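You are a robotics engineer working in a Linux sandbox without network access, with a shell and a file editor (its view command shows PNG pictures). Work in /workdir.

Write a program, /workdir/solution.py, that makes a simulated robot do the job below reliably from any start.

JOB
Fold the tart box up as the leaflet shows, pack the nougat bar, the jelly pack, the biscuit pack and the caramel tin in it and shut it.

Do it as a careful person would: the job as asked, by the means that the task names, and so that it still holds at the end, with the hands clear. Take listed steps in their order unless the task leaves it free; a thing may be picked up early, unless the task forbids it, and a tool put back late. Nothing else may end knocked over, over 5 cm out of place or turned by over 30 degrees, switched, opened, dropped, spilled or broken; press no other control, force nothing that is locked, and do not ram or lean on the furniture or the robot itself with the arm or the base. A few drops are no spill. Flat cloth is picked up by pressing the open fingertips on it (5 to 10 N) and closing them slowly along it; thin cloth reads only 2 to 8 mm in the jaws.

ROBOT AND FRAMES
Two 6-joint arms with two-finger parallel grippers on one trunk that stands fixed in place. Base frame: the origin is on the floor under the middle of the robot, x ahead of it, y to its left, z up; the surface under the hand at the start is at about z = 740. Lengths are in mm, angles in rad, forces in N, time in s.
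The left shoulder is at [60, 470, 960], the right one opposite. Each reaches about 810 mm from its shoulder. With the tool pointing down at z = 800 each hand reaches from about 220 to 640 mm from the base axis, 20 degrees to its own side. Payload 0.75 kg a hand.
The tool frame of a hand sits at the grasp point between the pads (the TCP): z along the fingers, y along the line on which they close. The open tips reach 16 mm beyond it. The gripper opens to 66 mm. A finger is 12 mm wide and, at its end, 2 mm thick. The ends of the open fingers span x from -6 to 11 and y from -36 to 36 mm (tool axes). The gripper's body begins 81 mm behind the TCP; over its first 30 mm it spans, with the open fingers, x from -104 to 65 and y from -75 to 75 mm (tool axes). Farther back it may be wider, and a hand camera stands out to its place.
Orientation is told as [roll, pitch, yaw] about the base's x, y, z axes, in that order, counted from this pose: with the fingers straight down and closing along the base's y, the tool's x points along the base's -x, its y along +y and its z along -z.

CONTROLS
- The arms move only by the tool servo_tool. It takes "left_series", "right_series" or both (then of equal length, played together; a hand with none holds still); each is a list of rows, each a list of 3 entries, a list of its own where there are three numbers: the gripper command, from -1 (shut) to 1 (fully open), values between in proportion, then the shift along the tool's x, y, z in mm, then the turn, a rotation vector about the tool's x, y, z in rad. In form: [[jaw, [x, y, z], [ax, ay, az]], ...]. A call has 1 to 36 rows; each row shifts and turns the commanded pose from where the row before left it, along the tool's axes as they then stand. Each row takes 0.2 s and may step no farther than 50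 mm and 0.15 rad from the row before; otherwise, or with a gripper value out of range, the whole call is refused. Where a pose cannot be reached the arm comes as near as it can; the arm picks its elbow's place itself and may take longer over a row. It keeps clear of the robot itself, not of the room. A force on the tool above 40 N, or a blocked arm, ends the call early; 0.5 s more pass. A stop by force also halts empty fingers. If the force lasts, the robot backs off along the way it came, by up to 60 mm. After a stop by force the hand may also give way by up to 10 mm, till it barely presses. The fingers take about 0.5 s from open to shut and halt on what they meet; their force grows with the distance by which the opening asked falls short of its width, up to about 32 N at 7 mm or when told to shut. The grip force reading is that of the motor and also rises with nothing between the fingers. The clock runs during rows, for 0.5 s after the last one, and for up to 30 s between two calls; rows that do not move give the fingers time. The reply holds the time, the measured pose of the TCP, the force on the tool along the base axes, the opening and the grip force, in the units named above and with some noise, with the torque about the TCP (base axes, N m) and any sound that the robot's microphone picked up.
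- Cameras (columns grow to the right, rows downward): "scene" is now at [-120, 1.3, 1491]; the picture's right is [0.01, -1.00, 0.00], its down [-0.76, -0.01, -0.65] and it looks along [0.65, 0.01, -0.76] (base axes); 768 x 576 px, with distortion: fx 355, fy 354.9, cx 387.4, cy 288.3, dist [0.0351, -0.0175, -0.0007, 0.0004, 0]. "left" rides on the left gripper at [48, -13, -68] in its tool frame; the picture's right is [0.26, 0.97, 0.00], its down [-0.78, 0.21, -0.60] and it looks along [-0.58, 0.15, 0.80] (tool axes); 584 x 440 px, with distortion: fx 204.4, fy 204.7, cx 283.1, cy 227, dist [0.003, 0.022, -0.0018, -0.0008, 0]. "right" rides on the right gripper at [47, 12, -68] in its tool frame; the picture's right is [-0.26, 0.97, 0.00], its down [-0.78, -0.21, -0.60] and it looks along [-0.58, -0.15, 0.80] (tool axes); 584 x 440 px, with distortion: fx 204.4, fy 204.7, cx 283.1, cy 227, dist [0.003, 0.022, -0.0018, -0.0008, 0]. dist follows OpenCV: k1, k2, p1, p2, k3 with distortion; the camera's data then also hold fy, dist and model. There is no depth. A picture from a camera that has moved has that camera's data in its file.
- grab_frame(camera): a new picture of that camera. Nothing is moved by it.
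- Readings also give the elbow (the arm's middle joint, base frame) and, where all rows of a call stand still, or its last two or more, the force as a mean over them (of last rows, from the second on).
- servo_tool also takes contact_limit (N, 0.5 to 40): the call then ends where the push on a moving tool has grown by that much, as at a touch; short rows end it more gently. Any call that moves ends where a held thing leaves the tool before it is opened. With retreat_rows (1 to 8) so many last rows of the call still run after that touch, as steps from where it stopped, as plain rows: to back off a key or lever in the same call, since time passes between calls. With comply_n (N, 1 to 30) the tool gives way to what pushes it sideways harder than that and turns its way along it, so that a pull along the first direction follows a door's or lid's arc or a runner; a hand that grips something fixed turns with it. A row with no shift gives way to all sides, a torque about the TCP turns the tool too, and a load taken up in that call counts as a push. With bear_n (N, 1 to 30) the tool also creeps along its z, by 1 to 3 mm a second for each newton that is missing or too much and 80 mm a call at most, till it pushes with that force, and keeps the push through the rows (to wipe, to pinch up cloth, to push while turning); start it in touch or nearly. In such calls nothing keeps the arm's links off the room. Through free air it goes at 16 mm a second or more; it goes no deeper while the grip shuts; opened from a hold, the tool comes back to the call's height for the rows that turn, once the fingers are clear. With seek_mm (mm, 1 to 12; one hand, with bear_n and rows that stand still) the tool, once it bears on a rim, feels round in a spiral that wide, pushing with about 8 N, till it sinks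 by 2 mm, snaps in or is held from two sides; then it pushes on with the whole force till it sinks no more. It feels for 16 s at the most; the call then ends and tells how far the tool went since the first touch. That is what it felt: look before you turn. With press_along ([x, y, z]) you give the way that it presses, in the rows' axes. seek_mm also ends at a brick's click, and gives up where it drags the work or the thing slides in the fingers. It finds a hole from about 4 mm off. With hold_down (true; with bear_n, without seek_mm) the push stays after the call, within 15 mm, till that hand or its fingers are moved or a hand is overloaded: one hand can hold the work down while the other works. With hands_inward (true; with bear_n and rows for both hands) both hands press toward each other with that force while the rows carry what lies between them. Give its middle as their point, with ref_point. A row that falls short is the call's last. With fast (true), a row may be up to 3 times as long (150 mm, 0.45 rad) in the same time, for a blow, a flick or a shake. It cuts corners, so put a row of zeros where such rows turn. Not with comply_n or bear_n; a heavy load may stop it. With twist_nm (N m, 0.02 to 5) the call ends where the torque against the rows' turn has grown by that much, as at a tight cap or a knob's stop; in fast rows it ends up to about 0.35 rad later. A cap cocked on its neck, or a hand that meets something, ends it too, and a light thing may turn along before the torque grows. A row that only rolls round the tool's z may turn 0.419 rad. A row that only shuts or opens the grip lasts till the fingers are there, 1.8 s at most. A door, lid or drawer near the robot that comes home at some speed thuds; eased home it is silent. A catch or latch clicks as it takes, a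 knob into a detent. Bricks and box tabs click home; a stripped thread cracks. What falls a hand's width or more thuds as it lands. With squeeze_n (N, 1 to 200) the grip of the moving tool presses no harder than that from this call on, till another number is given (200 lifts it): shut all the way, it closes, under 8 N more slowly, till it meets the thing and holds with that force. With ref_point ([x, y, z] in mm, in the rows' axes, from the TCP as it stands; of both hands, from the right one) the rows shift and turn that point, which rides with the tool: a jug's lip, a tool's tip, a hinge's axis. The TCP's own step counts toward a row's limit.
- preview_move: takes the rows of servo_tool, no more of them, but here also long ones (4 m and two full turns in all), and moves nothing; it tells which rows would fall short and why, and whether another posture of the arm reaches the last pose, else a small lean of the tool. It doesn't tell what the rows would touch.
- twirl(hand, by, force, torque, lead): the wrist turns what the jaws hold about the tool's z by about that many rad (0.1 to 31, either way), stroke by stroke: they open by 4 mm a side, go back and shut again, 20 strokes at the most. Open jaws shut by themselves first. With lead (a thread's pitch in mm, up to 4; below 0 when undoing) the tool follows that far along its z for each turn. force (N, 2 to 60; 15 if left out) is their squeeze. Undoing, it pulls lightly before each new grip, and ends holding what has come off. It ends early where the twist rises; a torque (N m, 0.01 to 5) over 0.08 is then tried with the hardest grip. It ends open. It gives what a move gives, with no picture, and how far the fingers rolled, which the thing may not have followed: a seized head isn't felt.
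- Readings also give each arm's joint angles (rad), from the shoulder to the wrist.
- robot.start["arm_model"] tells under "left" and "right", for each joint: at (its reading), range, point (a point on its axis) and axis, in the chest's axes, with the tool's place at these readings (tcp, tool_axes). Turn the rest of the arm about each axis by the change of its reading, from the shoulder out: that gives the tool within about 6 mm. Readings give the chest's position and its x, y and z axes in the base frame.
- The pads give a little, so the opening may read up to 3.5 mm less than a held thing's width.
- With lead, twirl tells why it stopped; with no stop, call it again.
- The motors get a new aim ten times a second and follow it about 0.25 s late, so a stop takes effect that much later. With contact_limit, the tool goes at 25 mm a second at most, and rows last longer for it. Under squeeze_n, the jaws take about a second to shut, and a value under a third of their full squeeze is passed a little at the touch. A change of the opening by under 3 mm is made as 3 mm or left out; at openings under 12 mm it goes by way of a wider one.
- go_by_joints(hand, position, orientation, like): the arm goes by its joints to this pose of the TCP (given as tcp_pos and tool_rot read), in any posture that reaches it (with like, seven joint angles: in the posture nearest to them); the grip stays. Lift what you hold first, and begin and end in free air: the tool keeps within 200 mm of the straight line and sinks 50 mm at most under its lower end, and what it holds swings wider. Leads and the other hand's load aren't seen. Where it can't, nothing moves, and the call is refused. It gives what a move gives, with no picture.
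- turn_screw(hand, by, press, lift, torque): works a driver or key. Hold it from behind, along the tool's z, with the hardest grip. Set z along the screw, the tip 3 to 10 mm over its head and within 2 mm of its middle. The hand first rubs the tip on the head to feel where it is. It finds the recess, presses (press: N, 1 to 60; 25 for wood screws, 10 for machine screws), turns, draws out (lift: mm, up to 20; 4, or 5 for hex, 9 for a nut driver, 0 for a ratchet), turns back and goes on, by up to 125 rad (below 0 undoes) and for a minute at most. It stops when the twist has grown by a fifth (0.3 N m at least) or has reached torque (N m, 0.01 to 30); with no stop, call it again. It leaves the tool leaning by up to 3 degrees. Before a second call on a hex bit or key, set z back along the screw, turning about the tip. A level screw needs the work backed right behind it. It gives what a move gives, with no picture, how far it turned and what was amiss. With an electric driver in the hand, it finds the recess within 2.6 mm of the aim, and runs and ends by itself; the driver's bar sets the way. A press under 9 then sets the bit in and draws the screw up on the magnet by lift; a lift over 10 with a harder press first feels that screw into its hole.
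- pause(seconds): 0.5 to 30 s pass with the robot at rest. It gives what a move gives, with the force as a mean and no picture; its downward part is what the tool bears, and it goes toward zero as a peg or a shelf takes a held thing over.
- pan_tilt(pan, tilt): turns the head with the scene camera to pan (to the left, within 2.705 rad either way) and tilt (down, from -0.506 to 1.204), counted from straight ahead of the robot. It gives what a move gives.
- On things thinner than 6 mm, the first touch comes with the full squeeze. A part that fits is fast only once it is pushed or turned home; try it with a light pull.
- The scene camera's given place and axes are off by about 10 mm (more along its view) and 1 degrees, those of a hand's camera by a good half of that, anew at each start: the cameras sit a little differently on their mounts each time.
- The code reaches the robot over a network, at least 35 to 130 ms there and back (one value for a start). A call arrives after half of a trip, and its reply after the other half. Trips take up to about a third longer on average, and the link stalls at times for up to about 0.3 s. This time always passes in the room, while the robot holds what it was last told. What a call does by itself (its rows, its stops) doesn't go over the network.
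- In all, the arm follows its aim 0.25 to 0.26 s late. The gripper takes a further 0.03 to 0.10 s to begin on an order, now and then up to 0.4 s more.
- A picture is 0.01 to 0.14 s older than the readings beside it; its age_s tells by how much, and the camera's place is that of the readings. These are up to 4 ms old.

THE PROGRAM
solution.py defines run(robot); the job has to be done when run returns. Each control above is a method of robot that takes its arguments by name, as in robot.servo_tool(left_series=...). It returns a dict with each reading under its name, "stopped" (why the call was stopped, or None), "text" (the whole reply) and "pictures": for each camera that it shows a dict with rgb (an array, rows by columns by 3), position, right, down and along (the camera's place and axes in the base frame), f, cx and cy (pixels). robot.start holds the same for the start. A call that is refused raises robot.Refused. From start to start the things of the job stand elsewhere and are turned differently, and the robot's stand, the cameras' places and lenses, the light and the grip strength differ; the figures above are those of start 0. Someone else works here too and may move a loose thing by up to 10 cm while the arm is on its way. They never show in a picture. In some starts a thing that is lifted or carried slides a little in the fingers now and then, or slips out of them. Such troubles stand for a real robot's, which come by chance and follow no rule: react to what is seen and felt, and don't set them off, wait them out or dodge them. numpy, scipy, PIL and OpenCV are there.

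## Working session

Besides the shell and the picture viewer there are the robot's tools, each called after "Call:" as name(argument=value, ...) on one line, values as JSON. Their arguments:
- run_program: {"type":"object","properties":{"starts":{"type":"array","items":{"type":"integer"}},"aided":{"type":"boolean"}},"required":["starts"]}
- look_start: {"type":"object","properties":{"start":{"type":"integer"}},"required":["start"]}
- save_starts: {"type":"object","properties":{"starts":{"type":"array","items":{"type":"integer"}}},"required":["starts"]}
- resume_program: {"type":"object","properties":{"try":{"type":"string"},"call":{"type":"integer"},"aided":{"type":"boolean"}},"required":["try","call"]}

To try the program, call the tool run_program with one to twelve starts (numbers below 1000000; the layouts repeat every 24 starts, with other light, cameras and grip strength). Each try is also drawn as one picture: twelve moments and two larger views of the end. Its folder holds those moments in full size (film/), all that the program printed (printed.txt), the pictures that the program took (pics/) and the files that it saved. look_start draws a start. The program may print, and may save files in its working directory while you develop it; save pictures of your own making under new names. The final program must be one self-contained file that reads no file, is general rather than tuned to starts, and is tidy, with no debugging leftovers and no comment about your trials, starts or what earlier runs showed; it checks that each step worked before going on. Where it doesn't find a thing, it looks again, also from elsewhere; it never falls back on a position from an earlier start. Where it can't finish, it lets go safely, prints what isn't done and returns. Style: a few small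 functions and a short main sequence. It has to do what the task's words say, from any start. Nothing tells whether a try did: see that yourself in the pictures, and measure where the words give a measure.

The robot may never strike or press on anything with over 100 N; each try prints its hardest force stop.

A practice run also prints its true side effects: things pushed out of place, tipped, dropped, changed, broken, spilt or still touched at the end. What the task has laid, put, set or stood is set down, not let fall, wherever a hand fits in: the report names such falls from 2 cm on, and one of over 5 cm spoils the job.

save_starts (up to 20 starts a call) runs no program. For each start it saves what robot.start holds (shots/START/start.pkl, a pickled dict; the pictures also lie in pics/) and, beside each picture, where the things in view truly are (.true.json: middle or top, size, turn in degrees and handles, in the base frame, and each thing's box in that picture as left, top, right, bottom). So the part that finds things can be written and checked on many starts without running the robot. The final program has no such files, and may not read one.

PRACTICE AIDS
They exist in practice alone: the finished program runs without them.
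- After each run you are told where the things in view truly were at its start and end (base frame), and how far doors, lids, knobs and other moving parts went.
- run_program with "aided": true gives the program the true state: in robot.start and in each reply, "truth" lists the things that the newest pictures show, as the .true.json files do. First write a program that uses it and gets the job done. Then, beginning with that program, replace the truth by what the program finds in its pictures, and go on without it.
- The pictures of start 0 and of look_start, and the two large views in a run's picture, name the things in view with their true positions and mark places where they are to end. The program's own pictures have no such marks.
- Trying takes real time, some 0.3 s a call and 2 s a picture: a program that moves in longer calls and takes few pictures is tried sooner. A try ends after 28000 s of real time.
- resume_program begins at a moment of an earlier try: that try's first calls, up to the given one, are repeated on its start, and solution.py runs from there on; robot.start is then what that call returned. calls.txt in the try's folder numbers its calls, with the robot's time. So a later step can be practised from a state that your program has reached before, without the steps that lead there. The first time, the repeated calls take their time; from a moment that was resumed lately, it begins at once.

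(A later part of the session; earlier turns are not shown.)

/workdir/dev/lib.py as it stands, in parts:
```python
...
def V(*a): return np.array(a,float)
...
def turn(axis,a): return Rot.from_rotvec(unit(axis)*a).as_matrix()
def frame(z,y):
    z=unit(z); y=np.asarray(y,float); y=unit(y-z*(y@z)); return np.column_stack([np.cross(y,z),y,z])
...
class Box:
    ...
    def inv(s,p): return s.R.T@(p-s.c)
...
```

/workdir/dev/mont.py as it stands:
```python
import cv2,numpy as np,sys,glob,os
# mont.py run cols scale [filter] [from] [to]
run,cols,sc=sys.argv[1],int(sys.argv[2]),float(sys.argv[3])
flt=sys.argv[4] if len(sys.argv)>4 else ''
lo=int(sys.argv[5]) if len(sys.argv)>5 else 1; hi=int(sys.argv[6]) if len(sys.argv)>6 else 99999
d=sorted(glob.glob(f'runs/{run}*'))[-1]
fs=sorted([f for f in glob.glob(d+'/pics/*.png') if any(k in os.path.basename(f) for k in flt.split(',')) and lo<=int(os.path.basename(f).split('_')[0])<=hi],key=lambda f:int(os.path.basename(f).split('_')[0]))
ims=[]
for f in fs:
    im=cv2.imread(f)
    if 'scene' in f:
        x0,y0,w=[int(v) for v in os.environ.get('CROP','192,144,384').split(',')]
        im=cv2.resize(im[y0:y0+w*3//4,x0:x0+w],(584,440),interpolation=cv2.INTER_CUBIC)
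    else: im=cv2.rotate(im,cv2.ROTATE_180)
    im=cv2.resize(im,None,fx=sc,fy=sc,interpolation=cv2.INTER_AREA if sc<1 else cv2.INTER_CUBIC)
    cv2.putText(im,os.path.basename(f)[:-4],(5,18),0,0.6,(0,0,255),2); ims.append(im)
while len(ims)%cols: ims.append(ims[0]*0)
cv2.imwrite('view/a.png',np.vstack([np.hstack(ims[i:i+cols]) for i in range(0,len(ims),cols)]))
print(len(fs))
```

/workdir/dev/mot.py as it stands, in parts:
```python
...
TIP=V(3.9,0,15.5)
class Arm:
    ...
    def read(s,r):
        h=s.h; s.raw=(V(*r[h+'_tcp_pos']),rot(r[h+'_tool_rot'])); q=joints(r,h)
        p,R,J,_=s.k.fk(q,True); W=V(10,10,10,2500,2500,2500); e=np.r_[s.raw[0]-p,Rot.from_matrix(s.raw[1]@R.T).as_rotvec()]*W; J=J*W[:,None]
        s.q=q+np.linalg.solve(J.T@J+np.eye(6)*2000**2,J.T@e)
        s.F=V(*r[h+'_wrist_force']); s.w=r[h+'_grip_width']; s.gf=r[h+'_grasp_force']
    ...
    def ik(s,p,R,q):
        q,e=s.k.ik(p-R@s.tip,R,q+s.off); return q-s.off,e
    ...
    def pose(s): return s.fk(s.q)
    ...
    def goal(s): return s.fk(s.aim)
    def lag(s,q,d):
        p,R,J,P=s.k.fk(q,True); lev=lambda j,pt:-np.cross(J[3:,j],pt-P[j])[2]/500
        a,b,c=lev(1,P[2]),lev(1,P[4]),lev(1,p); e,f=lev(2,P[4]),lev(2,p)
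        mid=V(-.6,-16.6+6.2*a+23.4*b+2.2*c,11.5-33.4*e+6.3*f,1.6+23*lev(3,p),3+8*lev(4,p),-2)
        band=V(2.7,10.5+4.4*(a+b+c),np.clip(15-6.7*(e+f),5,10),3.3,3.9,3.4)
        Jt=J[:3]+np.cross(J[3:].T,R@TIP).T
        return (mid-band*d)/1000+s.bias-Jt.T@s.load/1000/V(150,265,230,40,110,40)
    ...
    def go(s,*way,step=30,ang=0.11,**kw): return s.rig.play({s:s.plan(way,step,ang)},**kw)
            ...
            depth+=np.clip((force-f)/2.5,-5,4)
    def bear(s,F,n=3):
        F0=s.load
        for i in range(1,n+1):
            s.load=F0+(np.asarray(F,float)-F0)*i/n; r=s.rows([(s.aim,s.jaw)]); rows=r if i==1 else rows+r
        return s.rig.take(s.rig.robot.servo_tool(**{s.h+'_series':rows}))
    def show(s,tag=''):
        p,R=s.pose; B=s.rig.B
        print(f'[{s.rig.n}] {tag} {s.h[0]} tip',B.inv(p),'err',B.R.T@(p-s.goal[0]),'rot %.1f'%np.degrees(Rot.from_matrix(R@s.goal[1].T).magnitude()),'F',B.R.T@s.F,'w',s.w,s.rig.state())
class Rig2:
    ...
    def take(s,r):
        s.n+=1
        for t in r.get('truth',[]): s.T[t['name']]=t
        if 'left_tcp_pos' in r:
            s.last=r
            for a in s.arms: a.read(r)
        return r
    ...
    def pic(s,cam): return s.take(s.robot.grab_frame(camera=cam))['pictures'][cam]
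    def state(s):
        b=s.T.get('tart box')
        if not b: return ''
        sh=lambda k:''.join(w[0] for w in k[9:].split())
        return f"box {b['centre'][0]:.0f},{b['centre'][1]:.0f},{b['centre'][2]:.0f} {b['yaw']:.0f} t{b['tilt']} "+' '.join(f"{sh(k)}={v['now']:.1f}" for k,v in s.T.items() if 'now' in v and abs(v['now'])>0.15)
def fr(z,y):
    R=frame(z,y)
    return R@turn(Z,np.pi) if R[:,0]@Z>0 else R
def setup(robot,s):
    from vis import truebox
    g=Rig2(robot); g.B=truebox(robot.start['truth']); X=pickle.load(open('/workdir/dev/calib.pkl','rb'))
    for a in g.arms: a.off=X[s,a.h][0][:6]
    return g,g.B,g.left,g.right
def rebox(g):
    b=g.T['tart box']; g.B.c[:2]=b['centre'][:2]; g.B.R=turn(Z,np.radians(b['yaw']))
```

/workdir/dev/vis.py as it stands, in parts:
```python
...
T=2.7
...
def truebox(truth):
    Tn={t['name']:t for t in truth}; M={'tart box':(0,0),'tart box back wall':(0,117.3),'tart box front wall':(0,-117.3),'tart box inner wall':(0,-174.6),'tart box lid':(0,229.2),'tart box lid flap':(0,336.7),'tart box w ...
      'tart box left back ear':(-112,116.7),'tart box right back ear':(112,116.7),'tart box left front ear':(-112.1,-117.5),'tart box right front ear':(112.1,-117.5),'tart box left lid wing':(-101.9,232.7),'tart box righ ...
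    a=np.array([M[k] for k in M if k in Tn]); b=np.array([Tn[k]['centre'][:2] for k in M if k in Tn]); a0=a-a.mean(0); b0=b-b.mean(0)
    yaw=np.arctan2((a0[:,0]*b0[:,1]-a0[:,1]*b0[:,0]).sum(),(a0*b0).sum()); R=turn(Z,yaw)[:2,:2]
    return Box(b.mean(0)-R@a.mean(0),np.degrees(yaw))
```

Call:
run_program(starts=[21], aided=true)

```text
start 21: the program ran to its end; ended at 85 s after 29 calls; force stops 0; side effects: tart box is still touched; picture: runs/019_start21/film.png
truly, at the start (base frame, mm): tart box middle [459.0, 6.0, 741.0], turned -170.0 degrees; nougat bar middle [436.0, 375.0, 749.0], turned -77.0 degrees; tart box inside top [459.0, 4.0, 743.0], turned -170.0 degrees; jelly pack middle [598.0, 345.0, 749.0], turned -168.0 degrees; biscuit pack middle [491.0, -494.0, 749.0], turned -168.0 degrees; caramel tin middle [323.0, -387.0, 749.0], turned 152.0 degrees; tart box right back ear middle [368.0, -128.0, 741.0], turned to 0.0 degrees (shut 90.0, open 0.0); tart box right front ear middle [328.0, 102.0, 741.0], turned to -0.0 degrees (shut 90.0, open 0.0); tart box right side middle [348.0, -13.0, 741.0], turned to 0.0 degrees (shut 90.0, open 0.0); tart box wall top middle [434.0, 150.0, 741.0], turned to -0.0 degrees (shut 90.0, open 0.0); tart box inner wall middle [429.0, 178.0, 741.0], turned to 0.0 degrees (shut 90.0, open 0.0); tart box front wall middle [439.0, 121.0, 741.0], turned to -0.0 degrees (shut 90.0, open 0.0); tart box right lid wing middle [398.0, -241.0, 741.0], turned to 0.0 degrees (shut 90.0, open 0.0); tart box back wall middle [479.0, -110.0, 741.0], turned to -0.0 degrees (shut 90.0, open 0.0); tart box lid middle [498.0, -220.0, 741.0], turned to 0.0 degrees (shut 90.0, open 0.0); tart box left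 front ear middle [549.0, 141.0, 741.0], turned to -0.0 degrees (shut 90.0, open 0.0)
truly, at the end (base frame, mm): tart box middle [458.0, 3.0, 741.0], turned -170.0 degrees; nougat bar middle [436.0, 375.0, 749.0], turned -77.0 degrees; tart box inside top [458.0, 2.0, 743.0], turned -170.0 degrees; jelly pack middle [598.0, 345.0, 749.0], turned -168.0 degrees; biscuit pack middle [491.0, -494.0, 749.0], turned -168.0 degrees; caramel tin middle [323.0, -387.0, 749.0], turned 152.0 degrees; tart box back wall middle [478.0, -112.0, 741.0], turned to 0.0 degrees (shut 90.0, open 0.0); tart box inner wall middle [427.0, 175.0, 742.0], turned to -0.0 degrees (shut 90.0, open 0.0); tart box wall top middle [432.0, 147.0, 742.0], turned to 0.0 degrees (shut 90.0, open 0.0); tart box front wall middle [437.0, 119.0, 742.0], turned to 0.0 degrees (shut 90.0, open 0.0); tart box left back ear middle [588.0, -92.0, 742.0], turned to 0.0 degrees (shut 90.0, open 0.0); tart box left side middle [568.0, 23.0, 742.0], turned to 0.0 degrees (shut 90.0, open 0.0); tart box right back ear middle [368.0, -131.0, 742.0], turned to 0.0 degrees (shut 90.0, open 0.0); tart box right side middle [347.0, -16.0, 742.0], turned to 0.0 degrees (shut 90.0, open 0.0); tart box right front ear middle [327.0, 99.0, 742.0], turned to 0.0 degrees (shut 90.0, open 0.0); tart box left front ear middle [547.0, 139.0, 742.0], turned to 0.0 degrees (shut 90.0, open 0.0)
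truly, parts that move: tart box right back ear turns from 90 (shut) to 0 (open) degrees: 0 at the start, 0 to 0 on the way, 0 at the end; tart box right front ear turns from 90 (shut) to 0 (open) degrees: -0 at the start, -0 to -0 on the way, 0 at the end; tart box right side turns from 90 (shut) to 0 (open) degrees: 0 at the start, 0 to 0 on the way, 0 at the end; tart box wall top turns from 90 (shut) to 0 (open) degrees: -0 at the start, -0 to -0 on the way, 0 at the end; tart box inner wall turns from 90 (shut) to 0 (open) degrees: 0 at the start, 0 to 0 on the way, -0 at the end; tart box front wall turns from 90 (shut) to 0 (open) degrees: -0 at the start, -0 to -0 on the way, 0 at the end; tart box right lid wing turns from 90 (shut) to 0 (open) degrees: 0 at the start, 0 to 0 on the way, 0 at the end; tart box back wall turns from 90 (shut) to 0 (open) degrees: -0 at the start, -0 to -0 on the way, 0 at the end
2 [0.5, 0.55, 1.92, 0.9, 0.51, -3.03] [421.7 202.  749.5]
   ik miss left 25.9 [0.5, 0.54, 1.92, 0.9, 0.51, -3.03] [423.2 202.2 750.2]
   ik miss left 34.7 [0.5, 0.54, 1.92, 0.89, 0.51, -3.03] [424.7 202.3 751. ]
[20] 11 l tip [  10.6 -194.4   11.7] err [4.8 5.2 0.8] rot 0.3 F [-0.2 -0.2 -5. ] w 66.0 box 458,3,741 -170 t0 
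   ik miss left 7.7 [0.5, 0.54, 1.91, 0.89, 0.51, -3.03] [420.5 201.6 751.9]
   ik miss left 15.5 [0.5, 0.54, 1.91, 0.89, 0.51, -3.03] [421.9 201.7 753. ]
   ik miss left 23.3 [0.5, 0.54, 1.91, 0.88, 0.52, -3.03] [423.4 201.8 754. ]
   ik miss left 31.2 [0.5, 0.53, 1.91, 0.88, 0.52, -3.03] [424.8 201.9 755. ]
[21] 15 l tip [   9.2 -192.9   16.8] err [4.  6.2 1.9] rot 0.4 F [-2.2  2.2 -5. ] w 66.0 box 458,3,741 -170 t0 
   ik miss left 6.6 [0.51, 0.53, 1.91, 0.87, 0.52, -3.03] [421.  201.1 756.2]
   ik miss left 13.3 [0.51, 0.53, 1.91, 0.87, 0.52, -3.03] [422.3 201.1 757.5]
   ik miss left 20.0 [0.51, 0.52, 1.91, 0.87, 0.52, -3.03] [423.6 201.1 758.7]
   ik miss left 26.8 [0.51, 0.52, 1.91, 0.86, 0.53, -3.03] [424.9 201.1 760. ]
[22] 20 l tip [   9.  -193.2   22. ] err [4.5 5.1 2.1] rot 0.2 F [-1.2  0.4 -6.6] w 66.0 box 458,3,741 -170 t0 
   ik miss left 5.5 [0.51, 0.52, 1.91, 0.86, 0.53, -3.03] [421.7 200.4 761.2]
   ik miss left 11.0 [0.51, 0.52, 1.91, 0.85, 0.53, -3.03] [422.8 200.2 762.4]
   ik miss left 16.6 [0.51, 0.51, 1.91, 0.85, 0.53, -3.03] [424.  200.1 763.7]
   ik miss left 22.3 [0.51, 0.51, 1.91, 0.84, 0.53, -3.03] [425.1 200.  765. ]
[25] 25 l tip [   5.5 -188.    29.9] err [1.8 9.3 5. ] rot 0.5 F [ 0.7 -1.3 -5. ] w 66.0 box 458,3,741 -170 t0 
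   ik miss left 4.4 [0.51, 0.51, 1.91, 0.84, 0.54, -3.03] [422.4 199.3 766.2]
   ik miss left 8.8 [0.51, 0.51, 1.91, 0.83, 0.54, -3.03] [423.4 199.1 767.4]
   ik miss left 13.2 [0.51, 0.5, 1.91, 0.83, 0.54, -3.03] [424.4 198.9 768.7]
   ik miss left 17.6 [0.51, 0.5, 1.9, 0.83, 0.54, -3.03] [425.4 198.7 770. ]
[26] 30 l tip [   4.3 -186.5   35. ] err [1.4 9.4 5.1] rot 0.5 F [-1.3  0.5 -5.1] w 66.0 box 458,3,741 -170 t0 
   ik miss left 8.7 [0.49, 0.48, 1.93, 0.83, 0.55, -3.03] [421.7 206.9 772.4]
   ik miss left 17.2 [0.48, 0.46, 1.95, 0.84, 0.55, -3.03] [421.  215.4 774.9]
   ik miss left 25.6 [0.46, 0.45, 1.97, 0.84, 0.56, -3.03] [420.2 223.9 777.5]
   ik miss left 33.9 [0.44, 0.43, 1.99, 0.84, 0.57, -3.03] [419.5 232.5 780. ]
[27] away l tip [   7.  -226.3   41.7] err [1.4 3.8 1.8] rot 0.1 F [-6.5  4.9 -5.1] w 66.0 box 458,3,741 -170 t0 
box 458,3,741 -170 t0 
box 458,3,741 -170 t0
```

```bash
cd /workdir; grep -v "ik miss" runs/019_start21/printed.txt | cut -c1-200 | head -18; rm -f view/a.png; python3 dev/mont.py 019 3 0.8 left 1 999
```

```text
[3]  r tip [-0.6 56.5  3.7] err [-0.6  1.5 -2. ] rot 0.3 F [-6.  -5.1 17.7] w 65.8 box 458,5,741 -170 t0 
[[ 1.   0.1  0.1]
 [ 0.2 -0.9 -0.5]
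 [ 0.   0.5 -0.9]] [[-1.  0. -0.]
 [ 0.  1.  0.]
 [ 0.  0. -1.]]
[6]  l tip [   7.7 -207.1    2.9] err [-0.7  2.8  1.8] rot 0.5 F [ 6.1 -6.4  5.5] w 66.0 box 458,5,741 -170 t0 
[7]  l tip [   4.6 -198.7    2.8] err [-2.6  1.3  1.9] rot 0.6 F [ 5.6 -8.5  6.7] w 66.0 box 458,5,741 -170 t0 
[8] push l tip [   4.6 -198.4    2.6] err [-2.6  1.6  1.6] rot 0.4 F [-1.8 -4.8 10.7] w 65.8 box 458,5,741 -170 t0 
[9] push l tip [   6.5 -198.1    2.8] err [-0.7  2.   1.8] rot 0.5 F [ 0.  -7.9  9. ] w 66.0 box 458,4,741 -170 t0 
[12] 2 l tip [   6.  -197.8    2.6] err [-1.   2.3  0.7] rot 0.4 F [-4.4 -6.4  8.6] w 66.0 box 458,4,741 -170 t0 
[13] 3 l tip [   8.1 -197.2    2.9] err [ 1.2  2.8 -0. ] rot 0.3 F [-2.3 -1.6 -5.8] w 66.0 box 458,4,741 -170 t0 
[14] 4 l tip [   8.9 -193.2    6.6] err [2.1 6.8 2.6] rot 0.8 F [-4.4  3.  -4.9] w 66.0 box 458,4,741 -170 t0 
[16] 6 l tip [   9.3 -193.3    9. ] err [2.8 6.6 3.1] rot 0.9 F [-2.7  2.3 -5.7] w 66.0 box 458,4,741 -170 t0 
[18] 8 l tip [  10.1 -193.1   11.3] err [4.  6.8 3.3] rot 0.6 F [-4.2  3.1 -5.1] w 66.0 box 458,3,741 -170 t0 
[20] 11 l tip [  10.6 -194.4   11.7] err [4.8 5.2 0.8] rot 0.3 F [-0.2 -0.2 -5. ] w 66.0 box 458,3,741 -170 t0 
[21] 15 l tip [   9.2 -192.9   16.8] err [4.  6.2 1.9] rot 0.4 F [-2.2  2.2 -5. ] w 66.0 box 458,3,741 -170 t0 
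[22] 20 l tip [   9.  -193.2   22. ] err [4.5 5.1 2.1] rot 0.2 F [-1.2  0.4 -6.6] w 66.0 box 458,3,741 -170 t0 
3
```

View /workdir/view/a.png

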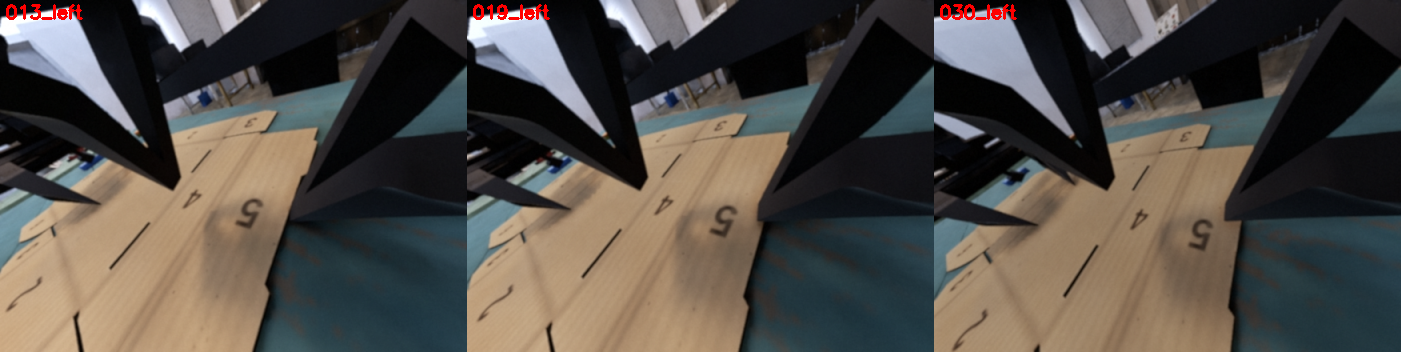

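```bash
cd /workdir; python3 - <<'EOF'
s=open('dev/mot.py').read()
s=s.replace("    def bear(s,F,n=3):","""    def touch(s,most=30):
        p,R=s.goal
        for d in np.arange(2,most,2.):
            s.go((p-Z*d,R),step=2)
            if s.F[2]>7.5: break
        s.aim=s.ik(V(*p[:2],s.pose[0][2]),R,s.aim)[0]; return s.pose[0]
    def bear(s,F,n=3):""")
open('dev/mot.py','w').write(s)
EOF
cat > solution.py <<'EOF'
import sys; sys.path.insert(0,'/workdir/dev')
from mot import *
from vis import truebox
def run(robot):
    g=Rig2(robot); B=g.B=truebox(robot.start['truth']); H,F=g.left,g.right
    P=B.p(20,55,2.7); R=fr(B.d(0,-0.64,-0.77),B.d(1,0,0))
    H.go((P+Z*80,R,1),(P+Z*18,R)); P=H.touch(); H.show()
    H.bear(-Z*5,2); H.go((P-V(45,0,0),R),step=5); H.bear(-Z*15,2); H.show('dragged')
    g.pic('scene'); rebox(g)
    R=fr(B.d(0.3,0.3,-0.9),B.d(1,0,0)); y=-40
    F.tip=V(3.9,-33*np.sign(R[:,1]@B.d(1,0,0)),15.5)
    F.go((B.p(-160,y,100),R,1),(B.p(-160,y,-30),R),step=15); F.show()
    for x in (-152,-148,-144,-140): F.go((B.p(x,y,-30),R),step=2); F.show()
    g.pic('right')
    for x,z in ((-140,-25),(-139,-20),(-137,-15),(-135,-10),(-133,-5),(-130,0),(-127,5),(-124,10)): F.go((B.p(x,y,z),R),step=2); F.show()
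    g.pic('right')
    def arc(a,r=38):
        t=np.radians(a); return (B.p(-86.5-r*np.cos(t)-3*np.sin(t),y,3+r*np.sin(t)-3*np.cos(t)),R)
    lo=15
    for top in (40,60,90,120,150):
        F.go(*[arc(a) for a in np.arange(lo,top+1,5)],step=5); F.show(f'at {top}')
        if top in(40,120): g.pic('right')
        lo=max(0,top-75); F.go(*[arc(a) for a in np.arange(top,lo-1,-5)],step=5); F.show(f'  back')
    for i in range(3): g.take(robot.pause(seconds=10)); print(g.state())
EOF
```

```text
(no output)
```

Call:
run_program(starts=[19], aided=true)

```text
start 19: the program ran to its end; ended at 106 s after 42 calls; force stops 0; side effects: tart box is still touched; tart box left side is still touched; picture: runs/020_start19/film.png
truly, at the start (base frame, mm): tart box middle [470.0, 46.0, 741.0], turned -1.0 degrees; nougat bar middle [563.0, 490.0, 749.0], turned -50.0 degrees; tart box inside top [470.0, 48.0, 743.0], turned -1.0 degrees; jelly pack middle [452.0, 492.0, 749.0], turned 114.0 degrees; biscuit pack middle [479.0, -322.0, 749.0], turned -164.0 degrees; caramel tin middle [675.0, -399.0, 749.0], turned 127.0 degrees; tart box left back ear middle [359.0, 164.0, 741.0], turned to 0.0 degrees (shut 90.0, open 0.0); tart box left lid wing middle [370.0, 280.0, 741.0], turned to 0.0 degrees (shut 90.0, open 0.0); tart box back wall middle [471.0, 163.0, 741.0], turned to -0.0 degrees (shut 90.0, open 0.0); tart box lid middle [472.0, 275.0, 741.0], turned to 0.0 degrees (shut 90.0, open 0.0); tart box left side middle [358.0, 47.0, 741.0], turned to 0.0 degrees (shut 90.0, open 0.0); tart box left front ear middle [356.0, -70.0, 741.0], turned to -0.0 degrees (shut 90.0, open 0.0); tart box inner wall middle [468.0, -128.0, 741.0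], turned to 0.0 degrees (shut 90.0, open 0.0); tart box wall top middle [468.0, -100.0, 741.0], turned to -0.0 degrees (shut 90.0, open 0.0); tart box lid flap middle [473.0, 383.0, 741.0], turned to 0.0 degrees (shut 90.0, open 0.0); tart box front wall middle [468.0, -71.0, 741.0], turned to -0.0 degrees (shut 90.0, open 0.0)
truly, at the end (base frame, mm): tart box middle [439.0, 45.0, 741.0], turned 0.0 degrees; nougat bar middle [563.0, 490.0, 749.0], turned -50.0 degrees; tart box inside top [439.0, 47.0, 743.0], turned 0.0 degrees; jelly pack middle [452.0, 492.0, 749.0], turned 114.0 degrees; biscuit pack middle [479.0, -322.0, 749.0], turned -164.0 degrees; caramel tin middle [675.0, -399.0, 749.0], turned 127.0 degrees; tart box back wall middle [438.0, 162.0, 741.0], turned to 0.0 degrees (shut 90.0, open 0.0); tart box left side middle [344.0, 45.0, 766.0], turned to 70.5 degrees (shut 90.0, open 0.0); tart box left front ear middle [344.0, -73.0, 765.0], turned to -1.1 degrees (shut 90.0, open 0.0); tart box left back ear middle [343.0, 161.0, 765.0], turned to -1.1 degrees (shut 90.0, open 0.0); tart box right back ear middle [550.0, 162.0, 742.0], turned to 0.3 degrees (shut 90.0, open 0.0); tart box right side middle [551.0, 45.0, 742.0], turned to 0.0 degrees (shut 90.0, open 0.0); tart box front wall middle [439.0, -72.0, 742.0], turned to -0.0 degrees (shut 90.0, open 0.0); tart box wall top middle [439.0, -101.0, 742.0], turned to -0.0 degrees (shut 90.0, open 0.0); tart box inner wall middle [440.0, -130.0, 742.0], turned to -0.0 degrees (shut 90.0, open 0.0); tart box lid middle [438.0, 274.0, 742.0], turned to -0.0 degrees (shut 90.0, open 0.0)
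truly, parts that move: tart box left back ear turns from 90 (shut) to 0 (open) degrees: 0 at the start, -1.7 to 0 on the way, -1.1 at the end; tart box left lid wing turns from 90 (shut) to 0 (open) degrees: 0 at the start, 0 to 0 on the way, 0 at the end; tart box back wall turns from 90 (shut) to 0 (open) degrees: -0 at the start, -0 to -0 on the way, 0 at the end; tart box lid turns from 90 (shut) to 0 (open) degrees: 0 at the start, 0 to 0 on the way, -0 at the end; tart box left side turns from 90 (shut) to 0 (open) degrees: 0 at the start, 0 to 135.6 on the way, 70.5 at the end; tart box left front ear turns from 90 (shut) to 0 (open) degrees: -0 at the start, -1.7 to -0 on the way, -1.1 at the end; tart box inner wall turns from 90 (shut) to 0 (open) degrees: 0 at the start, 0 to 0 on the way, -0 at the end; tart box wall top turns from 90 (shut) to 0 (open) degrees: -0 at the start, -0 to -0 on the way, -0 at the end
8.5  -27.5  -14.5] err [-8.5 12.5 15.5] rot 1.8 F [-17.1 -18.2  21.8] w 64.8 box 437,46,741 -1 t0 
[19]  r tip [-146.6  -29.7  -13.8] err [-6.6 10.3 11.2] rot 2.0 F [-2.5  7.6  0.7] w 65.6 box 437,46,741 -1 t0 
[20]  r tip [-139.7  -36.5  -13.6] err [-0.7  3.5  6.4] rot 0.8 F [ 1.1  4.7 -2.5] w 66.0 box 437,46,741 -1 t0 
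[21]  r tip [-137.3  -40.5  -13.2] err [-0.3 -0.5  1.8] rot 0.3 F [ 1.2  3.7 -3.5] w 66.0 box 437,46,741 -1 t0 
[22]  r tip [-133.5  -38.3   -7.5] err [1.5 1.7 2.5] rot 0.5 F [-0.6 -0.7 -5.1] w 66.0 box 437,46,741 -1 t0 
[23]  r tip [-133.7  -40.3   -4.7] err [-0.7 -0.3  0.3] rot 0.4 F [-1.7  1.1 -4.6] w 66.0 box 437,46,741 -1 t0 ls=1.4
[24]  r tip [-133.6  -40.1   -3.4] err [-3.6 -0.1 -3.4] rot 0.6 F [-2.3 -1.6 -6.5] w 66.0 box 437,46,741 -1 t0 ls=3.0
[25]  r tip [-133.4  -40.    -0.7] err [-6.4 -0.  -5.7] rot 0.9 F [-5.  -1.8 -7.1] w 66.0 box 437,46,741 -1 t0 ls=5.9
[26]  r tip [-132.8  -40.2    2. ] err [-8.7 -0.2 -8. ] rot 1.2 F [-5.3 -0.7 -8. ] w 66.0 box 437,46,741 -1 t0 ls=9.0
[28] at 40 r tip [-128.1  -40.9   16.2] err [-10.6  -0.9  -8.9] rot 1.4 F [-6.5 -0.4 -8.5] w 66.0 box 438,46,741 -1 t0 ls=25.7
[30]   back r tip [-130.3  -39.6   -1.5] err [-5.8  0.4 -1.5] rot 0.7 F [-3.6 -1.5  3.7] w 66.0 box 438,46,741 -1 t0 ls=8.8
[31] at 60 r tip [-116.   -40.    27.5] err [-7.9 -0.  -6.9] rot 0.9 F [-4.   0.3 -9.1] w 66.0 box 439,45,741 0 t0 ls=45.3 rbe=0.3
[32]   back r tip [-126.8  -40.7   -1.8] err [-2.3 -0.7 -1.8] rot 0.6 F [-1.9 -1.5  3.3] w 66.0 box 439,45,741 0 t0 ls=20.5 rbe=0.3
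[33] at 90 r tip [-96.8 -38.6  38.3] err [-7.3  1.4 -2.7] rot 0.7 F [-9.8 -9.5  2.1] w 66.0 box 439,45,741 0 t0 ls=70.5 rbe=0.3
[34]   back r tip [-123.9  -40.3   10.5] err [ 0.1 -0.3  0.6] rot 0.5 F [1.2 1.1 3.2] w 66.0 box 439,45,741 0 t0 ls=34.1 rbe=0.3
[35] at 120 r tip [-77.1 -35.6  38.9] err [-7.   4.4  1.5] rot 0.2 F [-9.6 -9.3  3.3] w 66.0 box 439,45,741 0 t0 ls=100.6 rbe=0.3
[37]   back r tip [-114.7  -38.8   28.5] err [0.8 1.2 0.7] rot 0.5 F [0.8 1.5 2.2] w 66.0 box 439,45,741 0 t0 ls=50.8 rbe=0.3
[38] at 150 r tip [-58.  -35.5  30.4] err [-2.9  4.5  5.8] rot 0.6 F [-9.4 -9.6  8.1] w 66.0 box 439,45,741 0 t0 lbe=-1.7 ls=135.6 lfe=-1.7 rbe=0.3
[39]   back r tip [-98.8 -40.1  40.5] err [ 0.4 -0.1  1.5] rot 0.3 F [ 5.   9.6 -3.7] w 66.0 box 439,45,741 0 t0 lbe=-1.1 ls=70.0 lfe=-1.1 rbe=0.3
box 439,45,741 0 t0 lbe=-1.1 ls=69.9 lfe=-1.1 rbe=0.3
box 439,45,741 0 t0 lbe=-1.1 ls=70.0 lfe=-1.1 rbe=0.3
box 439,45,741 0 t0 lbe=-1.1 ls=70.5 lfe=-1.1 rbe=0.3
```

```bash
cd /workdir; cat > solution.py <<'EOF'
import sys; sys.path.insert(0,'/workdir/dev')
from mot import *
from vis import truebox
def run(robot):
    g=Rig2(robot); B=g.B=truebox(robot.start['truth']); H,F=g.left,g.right
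    P=B.p(20,55,2.7); R=fr(B.d(0,-0.64,-0.77),B.d(1,0,0))
    H.go((P+Z*80,R,1),(P+Z*18,R)); P=H.touch()
    H.bear(-Z*5,2); H.go((P-V(45,0,0),R),step=5); H.bear(-Z*15,2)
    g.pic('scene'); rebox(g)
    R=fr(B.d(0.3,0.3,-0.9),B.d(1,0,0)); y=-40
    F.tip=V(3.9,-33*np.sign(R[:,1]@B.d(1,0,0)),15.5)
    out=(B.p(-155,y,-12),R)
    F.go((B.p(-160,y,100),R,1),out,step=15)
    def arc(a,r=40):
        t=np.radians(a); return (B.p(-86.5-r*np.cos(t)-3*np.sin(t),y,3+r*np.sin(t)-3*np.cos(t)),R)
    for top,wait in ((15,0),(30,0),(60,0),(90,0),(120,0),(150,0),(150,20),(175,0),(190,0),(190,20)):
        F.go(*[arc(a) for a in np.arange(-10,top+1,5)],step=8)
        if wait: g.take(robot.pause(seconds=wait))
        print(top,wait,F.B if 0 else g.state()[18:],'F',B.R.T@F.F,B.R.T@(F.pose[0]-F.goal[0]))
        F.go(*[arc(a) for a in np.arange(top,-1,-10)],out,step=10); print('     ->',g.state()[18:])
    for i in range(3): g.take(robot.pause(seconds=20)); print(g.state())
EOF
```

```text
(no output)
```

Call:
run_program(starts=[19], aided=true)

```text
start 19: the program ran to its end; ended at 232 s after 41 calls; force stops 1, the hardest at 40 N; side effects: tart box is still touched; picture: runs/021_start19/film.png
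truly, at the start (base frame, mm): tart box middle [470.0, 46.0, 741.0], turned -1.0 degrees; nougat bar middle [563.0, 490.0, 749.0], turned -50.0 degrees; tart box inside top [470.0, 48.0, 743.0], turned -1.0 degrees; jelly pack middle [452.0, 492.0, 749.0], turned 114.0 degrees; biscuit pack middle [479.0, -322.0, 749.0], turned -164.0 degrees; caramel tin middle [675.0, -399.0, 749.0], turned 127.0 degrees; tart box left back ear middle [359.0, 164.0, 741.0], turned to 0.0 degrees (shut 90.0, open 0.0); tart box left lid wing middle [370.0, 280.0, 741.0], turned to 0.0 degrees (shut 90.0, open 0.0); tart box back wall middle [471.0, 163.0, 741.0], turned to -0.0 degrees (shut 90.0, open 0.0); tart box lid middle [472.0, 275.0, 741.0], turned to 0.0 degrees (shut 90.0, open 0.0); tart box left side middle [358.0, 47.0, 741.0], turned to 0.0 degrees (shut 90.0, open 0.0); tart box left front ear middle [356.0, -70.0, 741.0], turned to -0.0 degrees (shut 90.0, open 0.0); tart box inner wall middle [468.0, -128.0, 741.0], turned to 0.0 degrees (shut 90.0, open 0.0); tart box wall top middle [468.0, -100.0, 741.0], turned to -0.0 degrees (shut 90.0, open 0.0); tart box lid flap middle [473.0, 383.0, 741.0], turned to 0.0 degrees (shut 90.0, open 0.0); tart box front wall middle [468.0, -71.0, 741.0], turned to -0.0 degrees (shut 90.0, open 0.0)
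truly, at the end (base frame, mm): tart box middle [473.0, 59.0, 741.0], turned 10.0 degrees; nougat bar middle [563.0, 490.0, 749.0], turned -50.0 degrees; tart box inside top [473.0, 61.0, 743.0], turned 10.0 degrees; jelly pack middle [452.0, 492.0, 749.0], turned 114.0 degrees; biscuit pack middle [479.0, -322.0, 749.0], turned -164.0 degrees; caramel tin middle [675.0, -399.0, 749.0], turned 127.0 degrees; tart box back wall middle [454.0, 175.0, 741.0], turned to -0.0 degrees (shut 90.0, open 0.0); tart box left side middle [386.0, 44.0, 767.0], turned to 85.7 degrees (shut 90.0, open 0.0); tart box left back ear middle [362.0, 158.0, 767.0], turned to -8.8 degrees (shut 90.0, open 0.0); tart box left front ear middle [401.0, -72.0, 767.0], turned to -8.6 degrees (shut 90.0, open 0.0); tart box right side middle [584.0, 78.0, 742.0], turned to 0.0 degrees (shut 90.0, open 0.0); tart box right back ear middle [564.0, 193.0, 742.0], turned to 0.0 degrees (shut 90.0, open 0.0); tart box front wall middle [492.0, -57.0, 741.0], turned to -0.0 degrees (shut 90.0, open 0.0); tart box lid middle [435.0, 285.0, 741.0], turned to 0.0 degrees (shut 90.0, open 0.0); tart box left lid wing middle [334.0, 271.0, 742.0], turned to 0.0 degrees (shut 90.0, open 0.0); tart box wall top middle [497.0, -85.0, 741.0], turned to 0.0 degrees (shut 90.0, open 0.0)
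truly, parts that move: tart box left back ear turns from 90 (shut) to 0 (open) degrees: 0 at the start, -23.4 to 0 on the way, -8.8 at the end; tart box left lid wing turns from 90 (shut) to 0 (open) degrees: 0 at the start, 0 to 0 on the way, 0 at the end; tart box back wall turns from 90 (shut) to 0 (open) degrees: -0 at the start, -0 to 0.1 on the way, -0 at the end; tart box lid turns from 90 (shut) to 0 (open) degrees: 0 at the start, -0.1 to 0 on the way, 0 at the end; tart box left side turns from 90 (shut) to 0 (open) degrees: 0 at the start, 0 to 144.4 on the way, 85.7 at the end; tart box left front ear turns from 90 (shut) to 0 (open) degrees: -0 at the start, -23.4 to -0 on the way, -8.6 at the end; tart box inner wall turns from 90 (shut) to 0 (open) degrees: 0 at the start, 0 to 0 on the way, -0 at the end; tart box wall top turns from 90 (shut) to 0 (open) degrees: -0 at the start, -0 to -0 on the way, 0 at the end
15 0 t0 ls=10.5 F [-0.5  8.  -9.2] [-9.  -0.5 -6.5]
     -> t0 ls=1.1
30 0 0 ls=17.6 F [ -4.    0.3 -10.1] [-8.8 -2.  -9.7]
     -> 0 ls=4.1
60 0 0 ls=43.5 F [-6.8 -3.3 -6. ] [-9.5 -0.5 -5.4]
     -> 0 ls=17.6
90 0 0 ls=72.1 F [-9.3 -9.3  0.8] [-6.8  0.3 -3.5]
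     -> 0 ls=30.8
120 0 0 ls=105.4 F [-8.4 -8.3  4.6] [-4.6  2.9  2.1]
     -> 0 ls=42.2
150 0 0 lbe=-3.2 ls=136.8 lfe=-3.2 F [-10.4 -10.9  10. ] [-2.5  2.5  6.1]
     -> 0 lbe=-0.8 ls=60.3 lfe=-0.8
150 20 0 lbe=-12.2 ls=140.5 lfe=-12.2 F [-6.7 -6.2  9. ] [-0.6  2.3  3.9]
     -> 0 lbe=-0.4 ls=68.3 lfe=-0.4
175 0 0 lbe=-17.0 ls=142.8 lfe=-17.1 F [-17.7 -21.   24.7] [-2.6  4.3 18.8]
     -> 0 lbe=-4.8 ls=60.7 lfe=-4.8
  !! 33 ['stopped in row 8 (right hand): the force on the tool passed its limit at 40 N (the readings are from after the stop); the commanded pose is now the measured one']
190 0 0 lbe=-23.4 ls=144.4 lfe=-23.4 F [-2.2 -3.3  4.7] [0. 0. 0.]
     -> 0 lbe=-8.8 ls=63.6 lfe=-8.6
190 20 t0 lbe=-8.8 ls=85.9 lfe=-8.6 F [-3.8 -6.1  5.5] [2.6 3.4 5.7]
     -> t0 lbe=-8.8 ls=85.7 lfe=-8.6
box 473,59,741 10 t0 lbe=-8.8 ls=85.7 lfe=-8.6
box 473,59,741 10 t0 lbe=-8.8 ls=85.7 lfe=-8.6
box 473,59,741 10 t0 lbe=-8.8 ls=85.7 lfe=-8.6
```

```bash
cd /workdir; cat > solution.py <<'EOF'
import sys; sys.path.insert(0,'/workdir/dev')
from mot import *
def run(robot):
    g,B,L,Rr=setup(robot,21)
    P=B.p(0,55,2.7); R=fr(B.d(0,-0.64,-0.77),B.d(1,0,0))
    Rr.go((P+Z*80,R,1),(P+Z*14,R)); Rr.go((P+Z*3,R),step=3); Rr.bear(-Z*22,5); g.pic('scene')
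    first=True
    for inw,alo,f,fine in ((6,0,8,1),(6,0,16,1),(6,0,16,49),(6,20,16,1),(15,0,16,1),(15,20,16,1),(25,20,16,1),(6,35,16,1)):
        rebox(g); y=-40
        R=fr(B.d(-np.tan(np.radians(inw)),np.tan(np.radians(alo))+1e-3,-1),B.d(1,0,0)) if alo==0 else fr(B.d(-np.tan(np.radians(inw)),np.tan(np.radians(alo)),-1),B.d(1,0,0))
        L.tip=V(3.9+min(5,alo),33*np.sign(R[:,1]@B.d(1,0,0)),15.5)
        L.go((B.p(150,y,60 if first else 25),R,1),(B.p(147,y,10),R)); first=False
        L.go((B.p(146,y,0),R),(B.p(138,y,0),R),step=3); L.bear(B.d(-f,0,0),4)
        print(inw,alo,f,fine,B.inv(L.pose[0]),B.R.T@L.F,end=': ')
        for z in (2,4,7,10):
            L.go((B.p(138,y,z),R),step=2,fine=fine); p=B.inv(L.pose[0]); print(f"({p[0]:.1f},{p[2]:.1f}) {g.T['tart box right side']['now']}",end=' ')
        print(g.state()); L.load=0*Z; L.go((B.p(150,y,25),R),step=10)
EOF
```

```text
(no output)
```

Call:
run_program(starts=[21], aided=true)

```text
start 21: the program ran to its end; ended at 148 s after 71 calls; force stops 0; side effects: tart box is still touched; picture: runs/022_start21/film.png
truly, at the start (base frame, mm): tart box middle [459.0, 6.0, 741.0], turned -170.0 degrees; nougat bar middle [436.0, 375.0, 749.0], turned -77.0 degrees; tart box inside top [459.0, 4.0, 743.0], turned -170.0 degrees; jelly pack middle [598.0, 345.0, 749.0], turned -168.0 degrees; biscuit pack middle [491.0, -494.0, 749.0], turned -168.0 degrees; caramel tin middle [323.0, -387.0, 749.0], turned 152.0 degrees; tart box right back ear middle [368.0, -128.0, 741.0], turned to 0.0 degrees (shut 90.0, open 0.0); tart box right front ear middle [328.0, 102.0, 741.0], turned to -0.0 degrees (shut 90.0, open 0.0); tart box right side middle [348.0, -13.0, 741.0], turned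 to 0.0 degrees (shut 90.0, open 0.0); tart box wall top middle [434.0, 150.0, 741.0], turned to -0.0 degrees (shut 90.0, open 0.0); tart box inner wall middle [429.0, 178.0, 741.0], turned to 0.0 degrees (shut 90.0, open 0.0); tart box front wall middle [439.0, 121.0, 741.0], turned to -0.0 degrees (shut 90.0, open 0.0); tart box right lid wing middle [398.0, -241.0, 741.0], turned to 0.0 degrees (shut 90.0, open 0.0); tart box back wall middle [479.0, -110.0, 741.0], turned to -0.0 degrees (shut 90.0, open 0.0); tart box lid middle [498.0, -220.0, 741.0], turned to 0.0 degrees (shut 90.0, open 0.0); tart box left front ear middle [549.0, 141.0, 741.0], turned to -0.0 degrees (shut 90.0, open 0.0)
truly, at the end (base frame, mm): tart box middle [514.0, -30.0, 741.0], turned 154.0 degrees; nougat bar middle [436.0, 375.0, 749.0], turned -77.0 degrees; tart box inside top [513.0, -31.0, 743.0], turned 154.0 degrees; jelly pack middle [598.0, 345.0, 749.0], turned -168.0 degrees; biscuit pack middle [491.0, -494.0, 749.0], turned -168.0 degrees; caramel tin middle [323.0, -387.0, 749.0], turned 152.0 degrees; tart box right side middle [413.0, 20.0, 741.0], turned to 0.0 degrees (shut 90.0, open 0.0); tart box back wall middle [462.0, -135.0, 742.0], turned to 0.0 degrees (shut 90.0, open 0.0); tart box right front ear middle [465.0, 125.0, 742.0], turned to 0.0 degrees (shut 90.0, open 0.0); tart box right back ear middle [362.0, -85.0, 742.0], turned to 0.1 degrees (shut 90.0, open 0.0); tart box left side middle [614.0, -79.0, 742.0], turned to 0.0 degrees (shut 90.0, open 0.0); tart box left back ear middle [562.0, -184.0, 742.0], turned to 0.2 degrees (shut 90.0, open 0.0); tart box front wall middle [566.0, 76.0, 742.0], turned to 0.0 degrees (shut 90.0, open 0.0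); tart box wall top middle [578.0, 101.0, 742.0], turned to -0.0 degrees (shut 90.0, open 0.0); tart box lid middle [412.0, -235.0, 742.0], turned to -0.0 degrees (shut 90.0, open 0.0); tart box inner wall middle [591.0, 127.0, 742.0], turned to -0.0 degrees (shut 90.0, open 0.0)
truly, parts that move: tart box right back ear turns from 90 (shut) to 0 (open) degrees: 0 at the start, 0 to 0.1 on the way, 0.1 at the end; tart box right front ear turns from 90 (shut) to 0 (open) degrees: -0 at the start, -0 to -0 on the way, 0 at the end; tart box right side turns from 90 (shut) to 0 (open) degrees: 0 at the start, 0 to 7.9 on the way, 0 at the end; tart box wall top turns from 90 (shut) to 0 (open) degrees: -0 at the start, -0 to -0 on the way, -0 at the end; tart box inner wall turns from 90 (shut) to 0 (open) degrees: 0 at the start, 0 to 0 on the way, -0 at the end; tart box front wall turns from 90 (shut) to 0 (open) degrees: -0 at the start, -0 to 0.1 on the way, 0 at the end; tart box right lid wing turns from 90 (shut) to 0 (open) degrees: 0 at the start, 0 to 0 on the way, 0 at the end; tart box back wall turns from 90 (shut) to 0 (open) degrees: -0 at the start, -0 to -0 on the way, 0 at the end
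6 0 8 1 [135.7 -39.9   0.4] [ 6.2  8.5 -4. ]: (135.6,0.6) 0.3 (135.3,3.0) 2.6 (134.9,4.4) 3.9 (121.4,10.3) 0.8 box 460,5,741 -171 t0 rs=0.8
6 0 16 1 [121.2 -45.5   0.6] [ 6.7  7.2 -4.3]: (119.3,1.1) 1.3 (119.1,1.5) 1.8 (118.8,4.2) 4.8 (118.4,6.6) 7.9 box 474,-1,741 -177 t0 rs=7.9
6 0 16 49 [123.4 -46.8   1. ] [ 9.7  2.8 -4.6]: (121.4,1.2) 0.5 (121.2,1.9) 1.4 (120.9,4.4) 4.0 (120.5,7.1) 7.0 box 486,-5,741 177 t0 rs=7.0
6 20 16 1 [127. -43.   1.] [11.3 -1.   7.1]: (111.8,8.7) 0.0 (110.9,10.3) 0.0 (110.4,13.0) 0.0 (109.0,19.3) 0.0 box 494,-10,741 171 t0 
15 0 16 1 [124.8 -45.3   2.9] [ 22.6 -11.    2.5]: (120.7,3.9) 2.7 (120.7,6.4) 5.7 (112.3,17.0) 0.6 (111.4,19.4) 0.6 box 504,-18,741 165 t0 rs=0.6
15 20 16 1 [114.2 -49.1   7.8] [ 7.3 -3.5  1.9]: (111.8,13.6) 0.0 (112.2,16.6) 0.0 (114.1,17.7) 0.0 (114.5,19.7) 0.0 box 506,-20,741 162 t0 
25 20 16 1 [129.3 -42.5   2.2] [15.9 -2.7  4.4]: (116.4,13.5) 0.0 (115.0,16.4) 0.0 (114.3,19.8) 0.0 (114.4,22.7) 0.0 box 511,-25,741 158 t0 
6 35 16 1 [130.4 -42.7   2.6] [11.8 -0.6 -3.5]: (115.2,12.2) 0.0 (114.3,16.5) 0.0 (114.4,20.2) 0.0 (113.6,22.6) 0.0 box 514,-30,741 154 t0 lbe=0.2
```

```bash
cd /workdir; python3 - <<'EOF'
s=open('dev/mot.py').read()
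s=s.replace("np.cross(J[3:].T,R@TIP).T","np.cross(J[3:].T,R@s.tip).T")
open('dev/mot.py','w').write(s)
EOF
cat > solution.py <<'EOF'
import sys; sys.path.insert(0,'/workdir/dev')
from mot import *
def run(robot):
    g,B,L,Rr=setup(robot,21)
    y=0; R=frame(B.d(-0.047,0,-1),B.d(-1,0,0)); 
    if R[:,0]@B.d(0,1,0)>0: R=R@turn(Z,np.pi)
    sg=np.sign(R[:,1]@B.d(1,0,0)); L.tip=V(3.9,-sg*33,15.5)
    L.go((B.p(76,y,60),R,1),(B.p(76,y,12),R)); L.go((B.p(76,y,3),R),step=3); L.show(); g.pic('left')
    L.tip=TIP.copy(); L.bear(-Z*8,3); L.tip=V(3.9,-sg*33,15.5); L.show('bear')
    L.go((*L.goal,-1),squeeze_n=10); L.show('shut'); print(L.gf); g.pic('left')
    L.tip=V(3.9,-sg*L.w/2,15.5); P=V(*L.pose[0][:2],743); L.bear(-Z*18,3); L.show('bear')
    for a in (2,4,6,9,12,16,20,25,30,35,40,45):
        L.tip=V(3.9,-sg*L.w/2,15.5)
        L.go((P,turn(B.d(0,-1,0),np.radians(a))@R),ang=0.02); L.show(f'{a}')
        if a in(12,45): g.pic('left')
    L.go((*L.goal,1),squeeze_n=200); L.show('open')
    L.load=0*Z; L.go((P+Z*60+B.d(-30,0,0),L.goal[1])); L.show('away')
    for i in range(2): g.take(robot.pause(seconds=10)); print(g.state())
EOF
```

```text
(no output)
```

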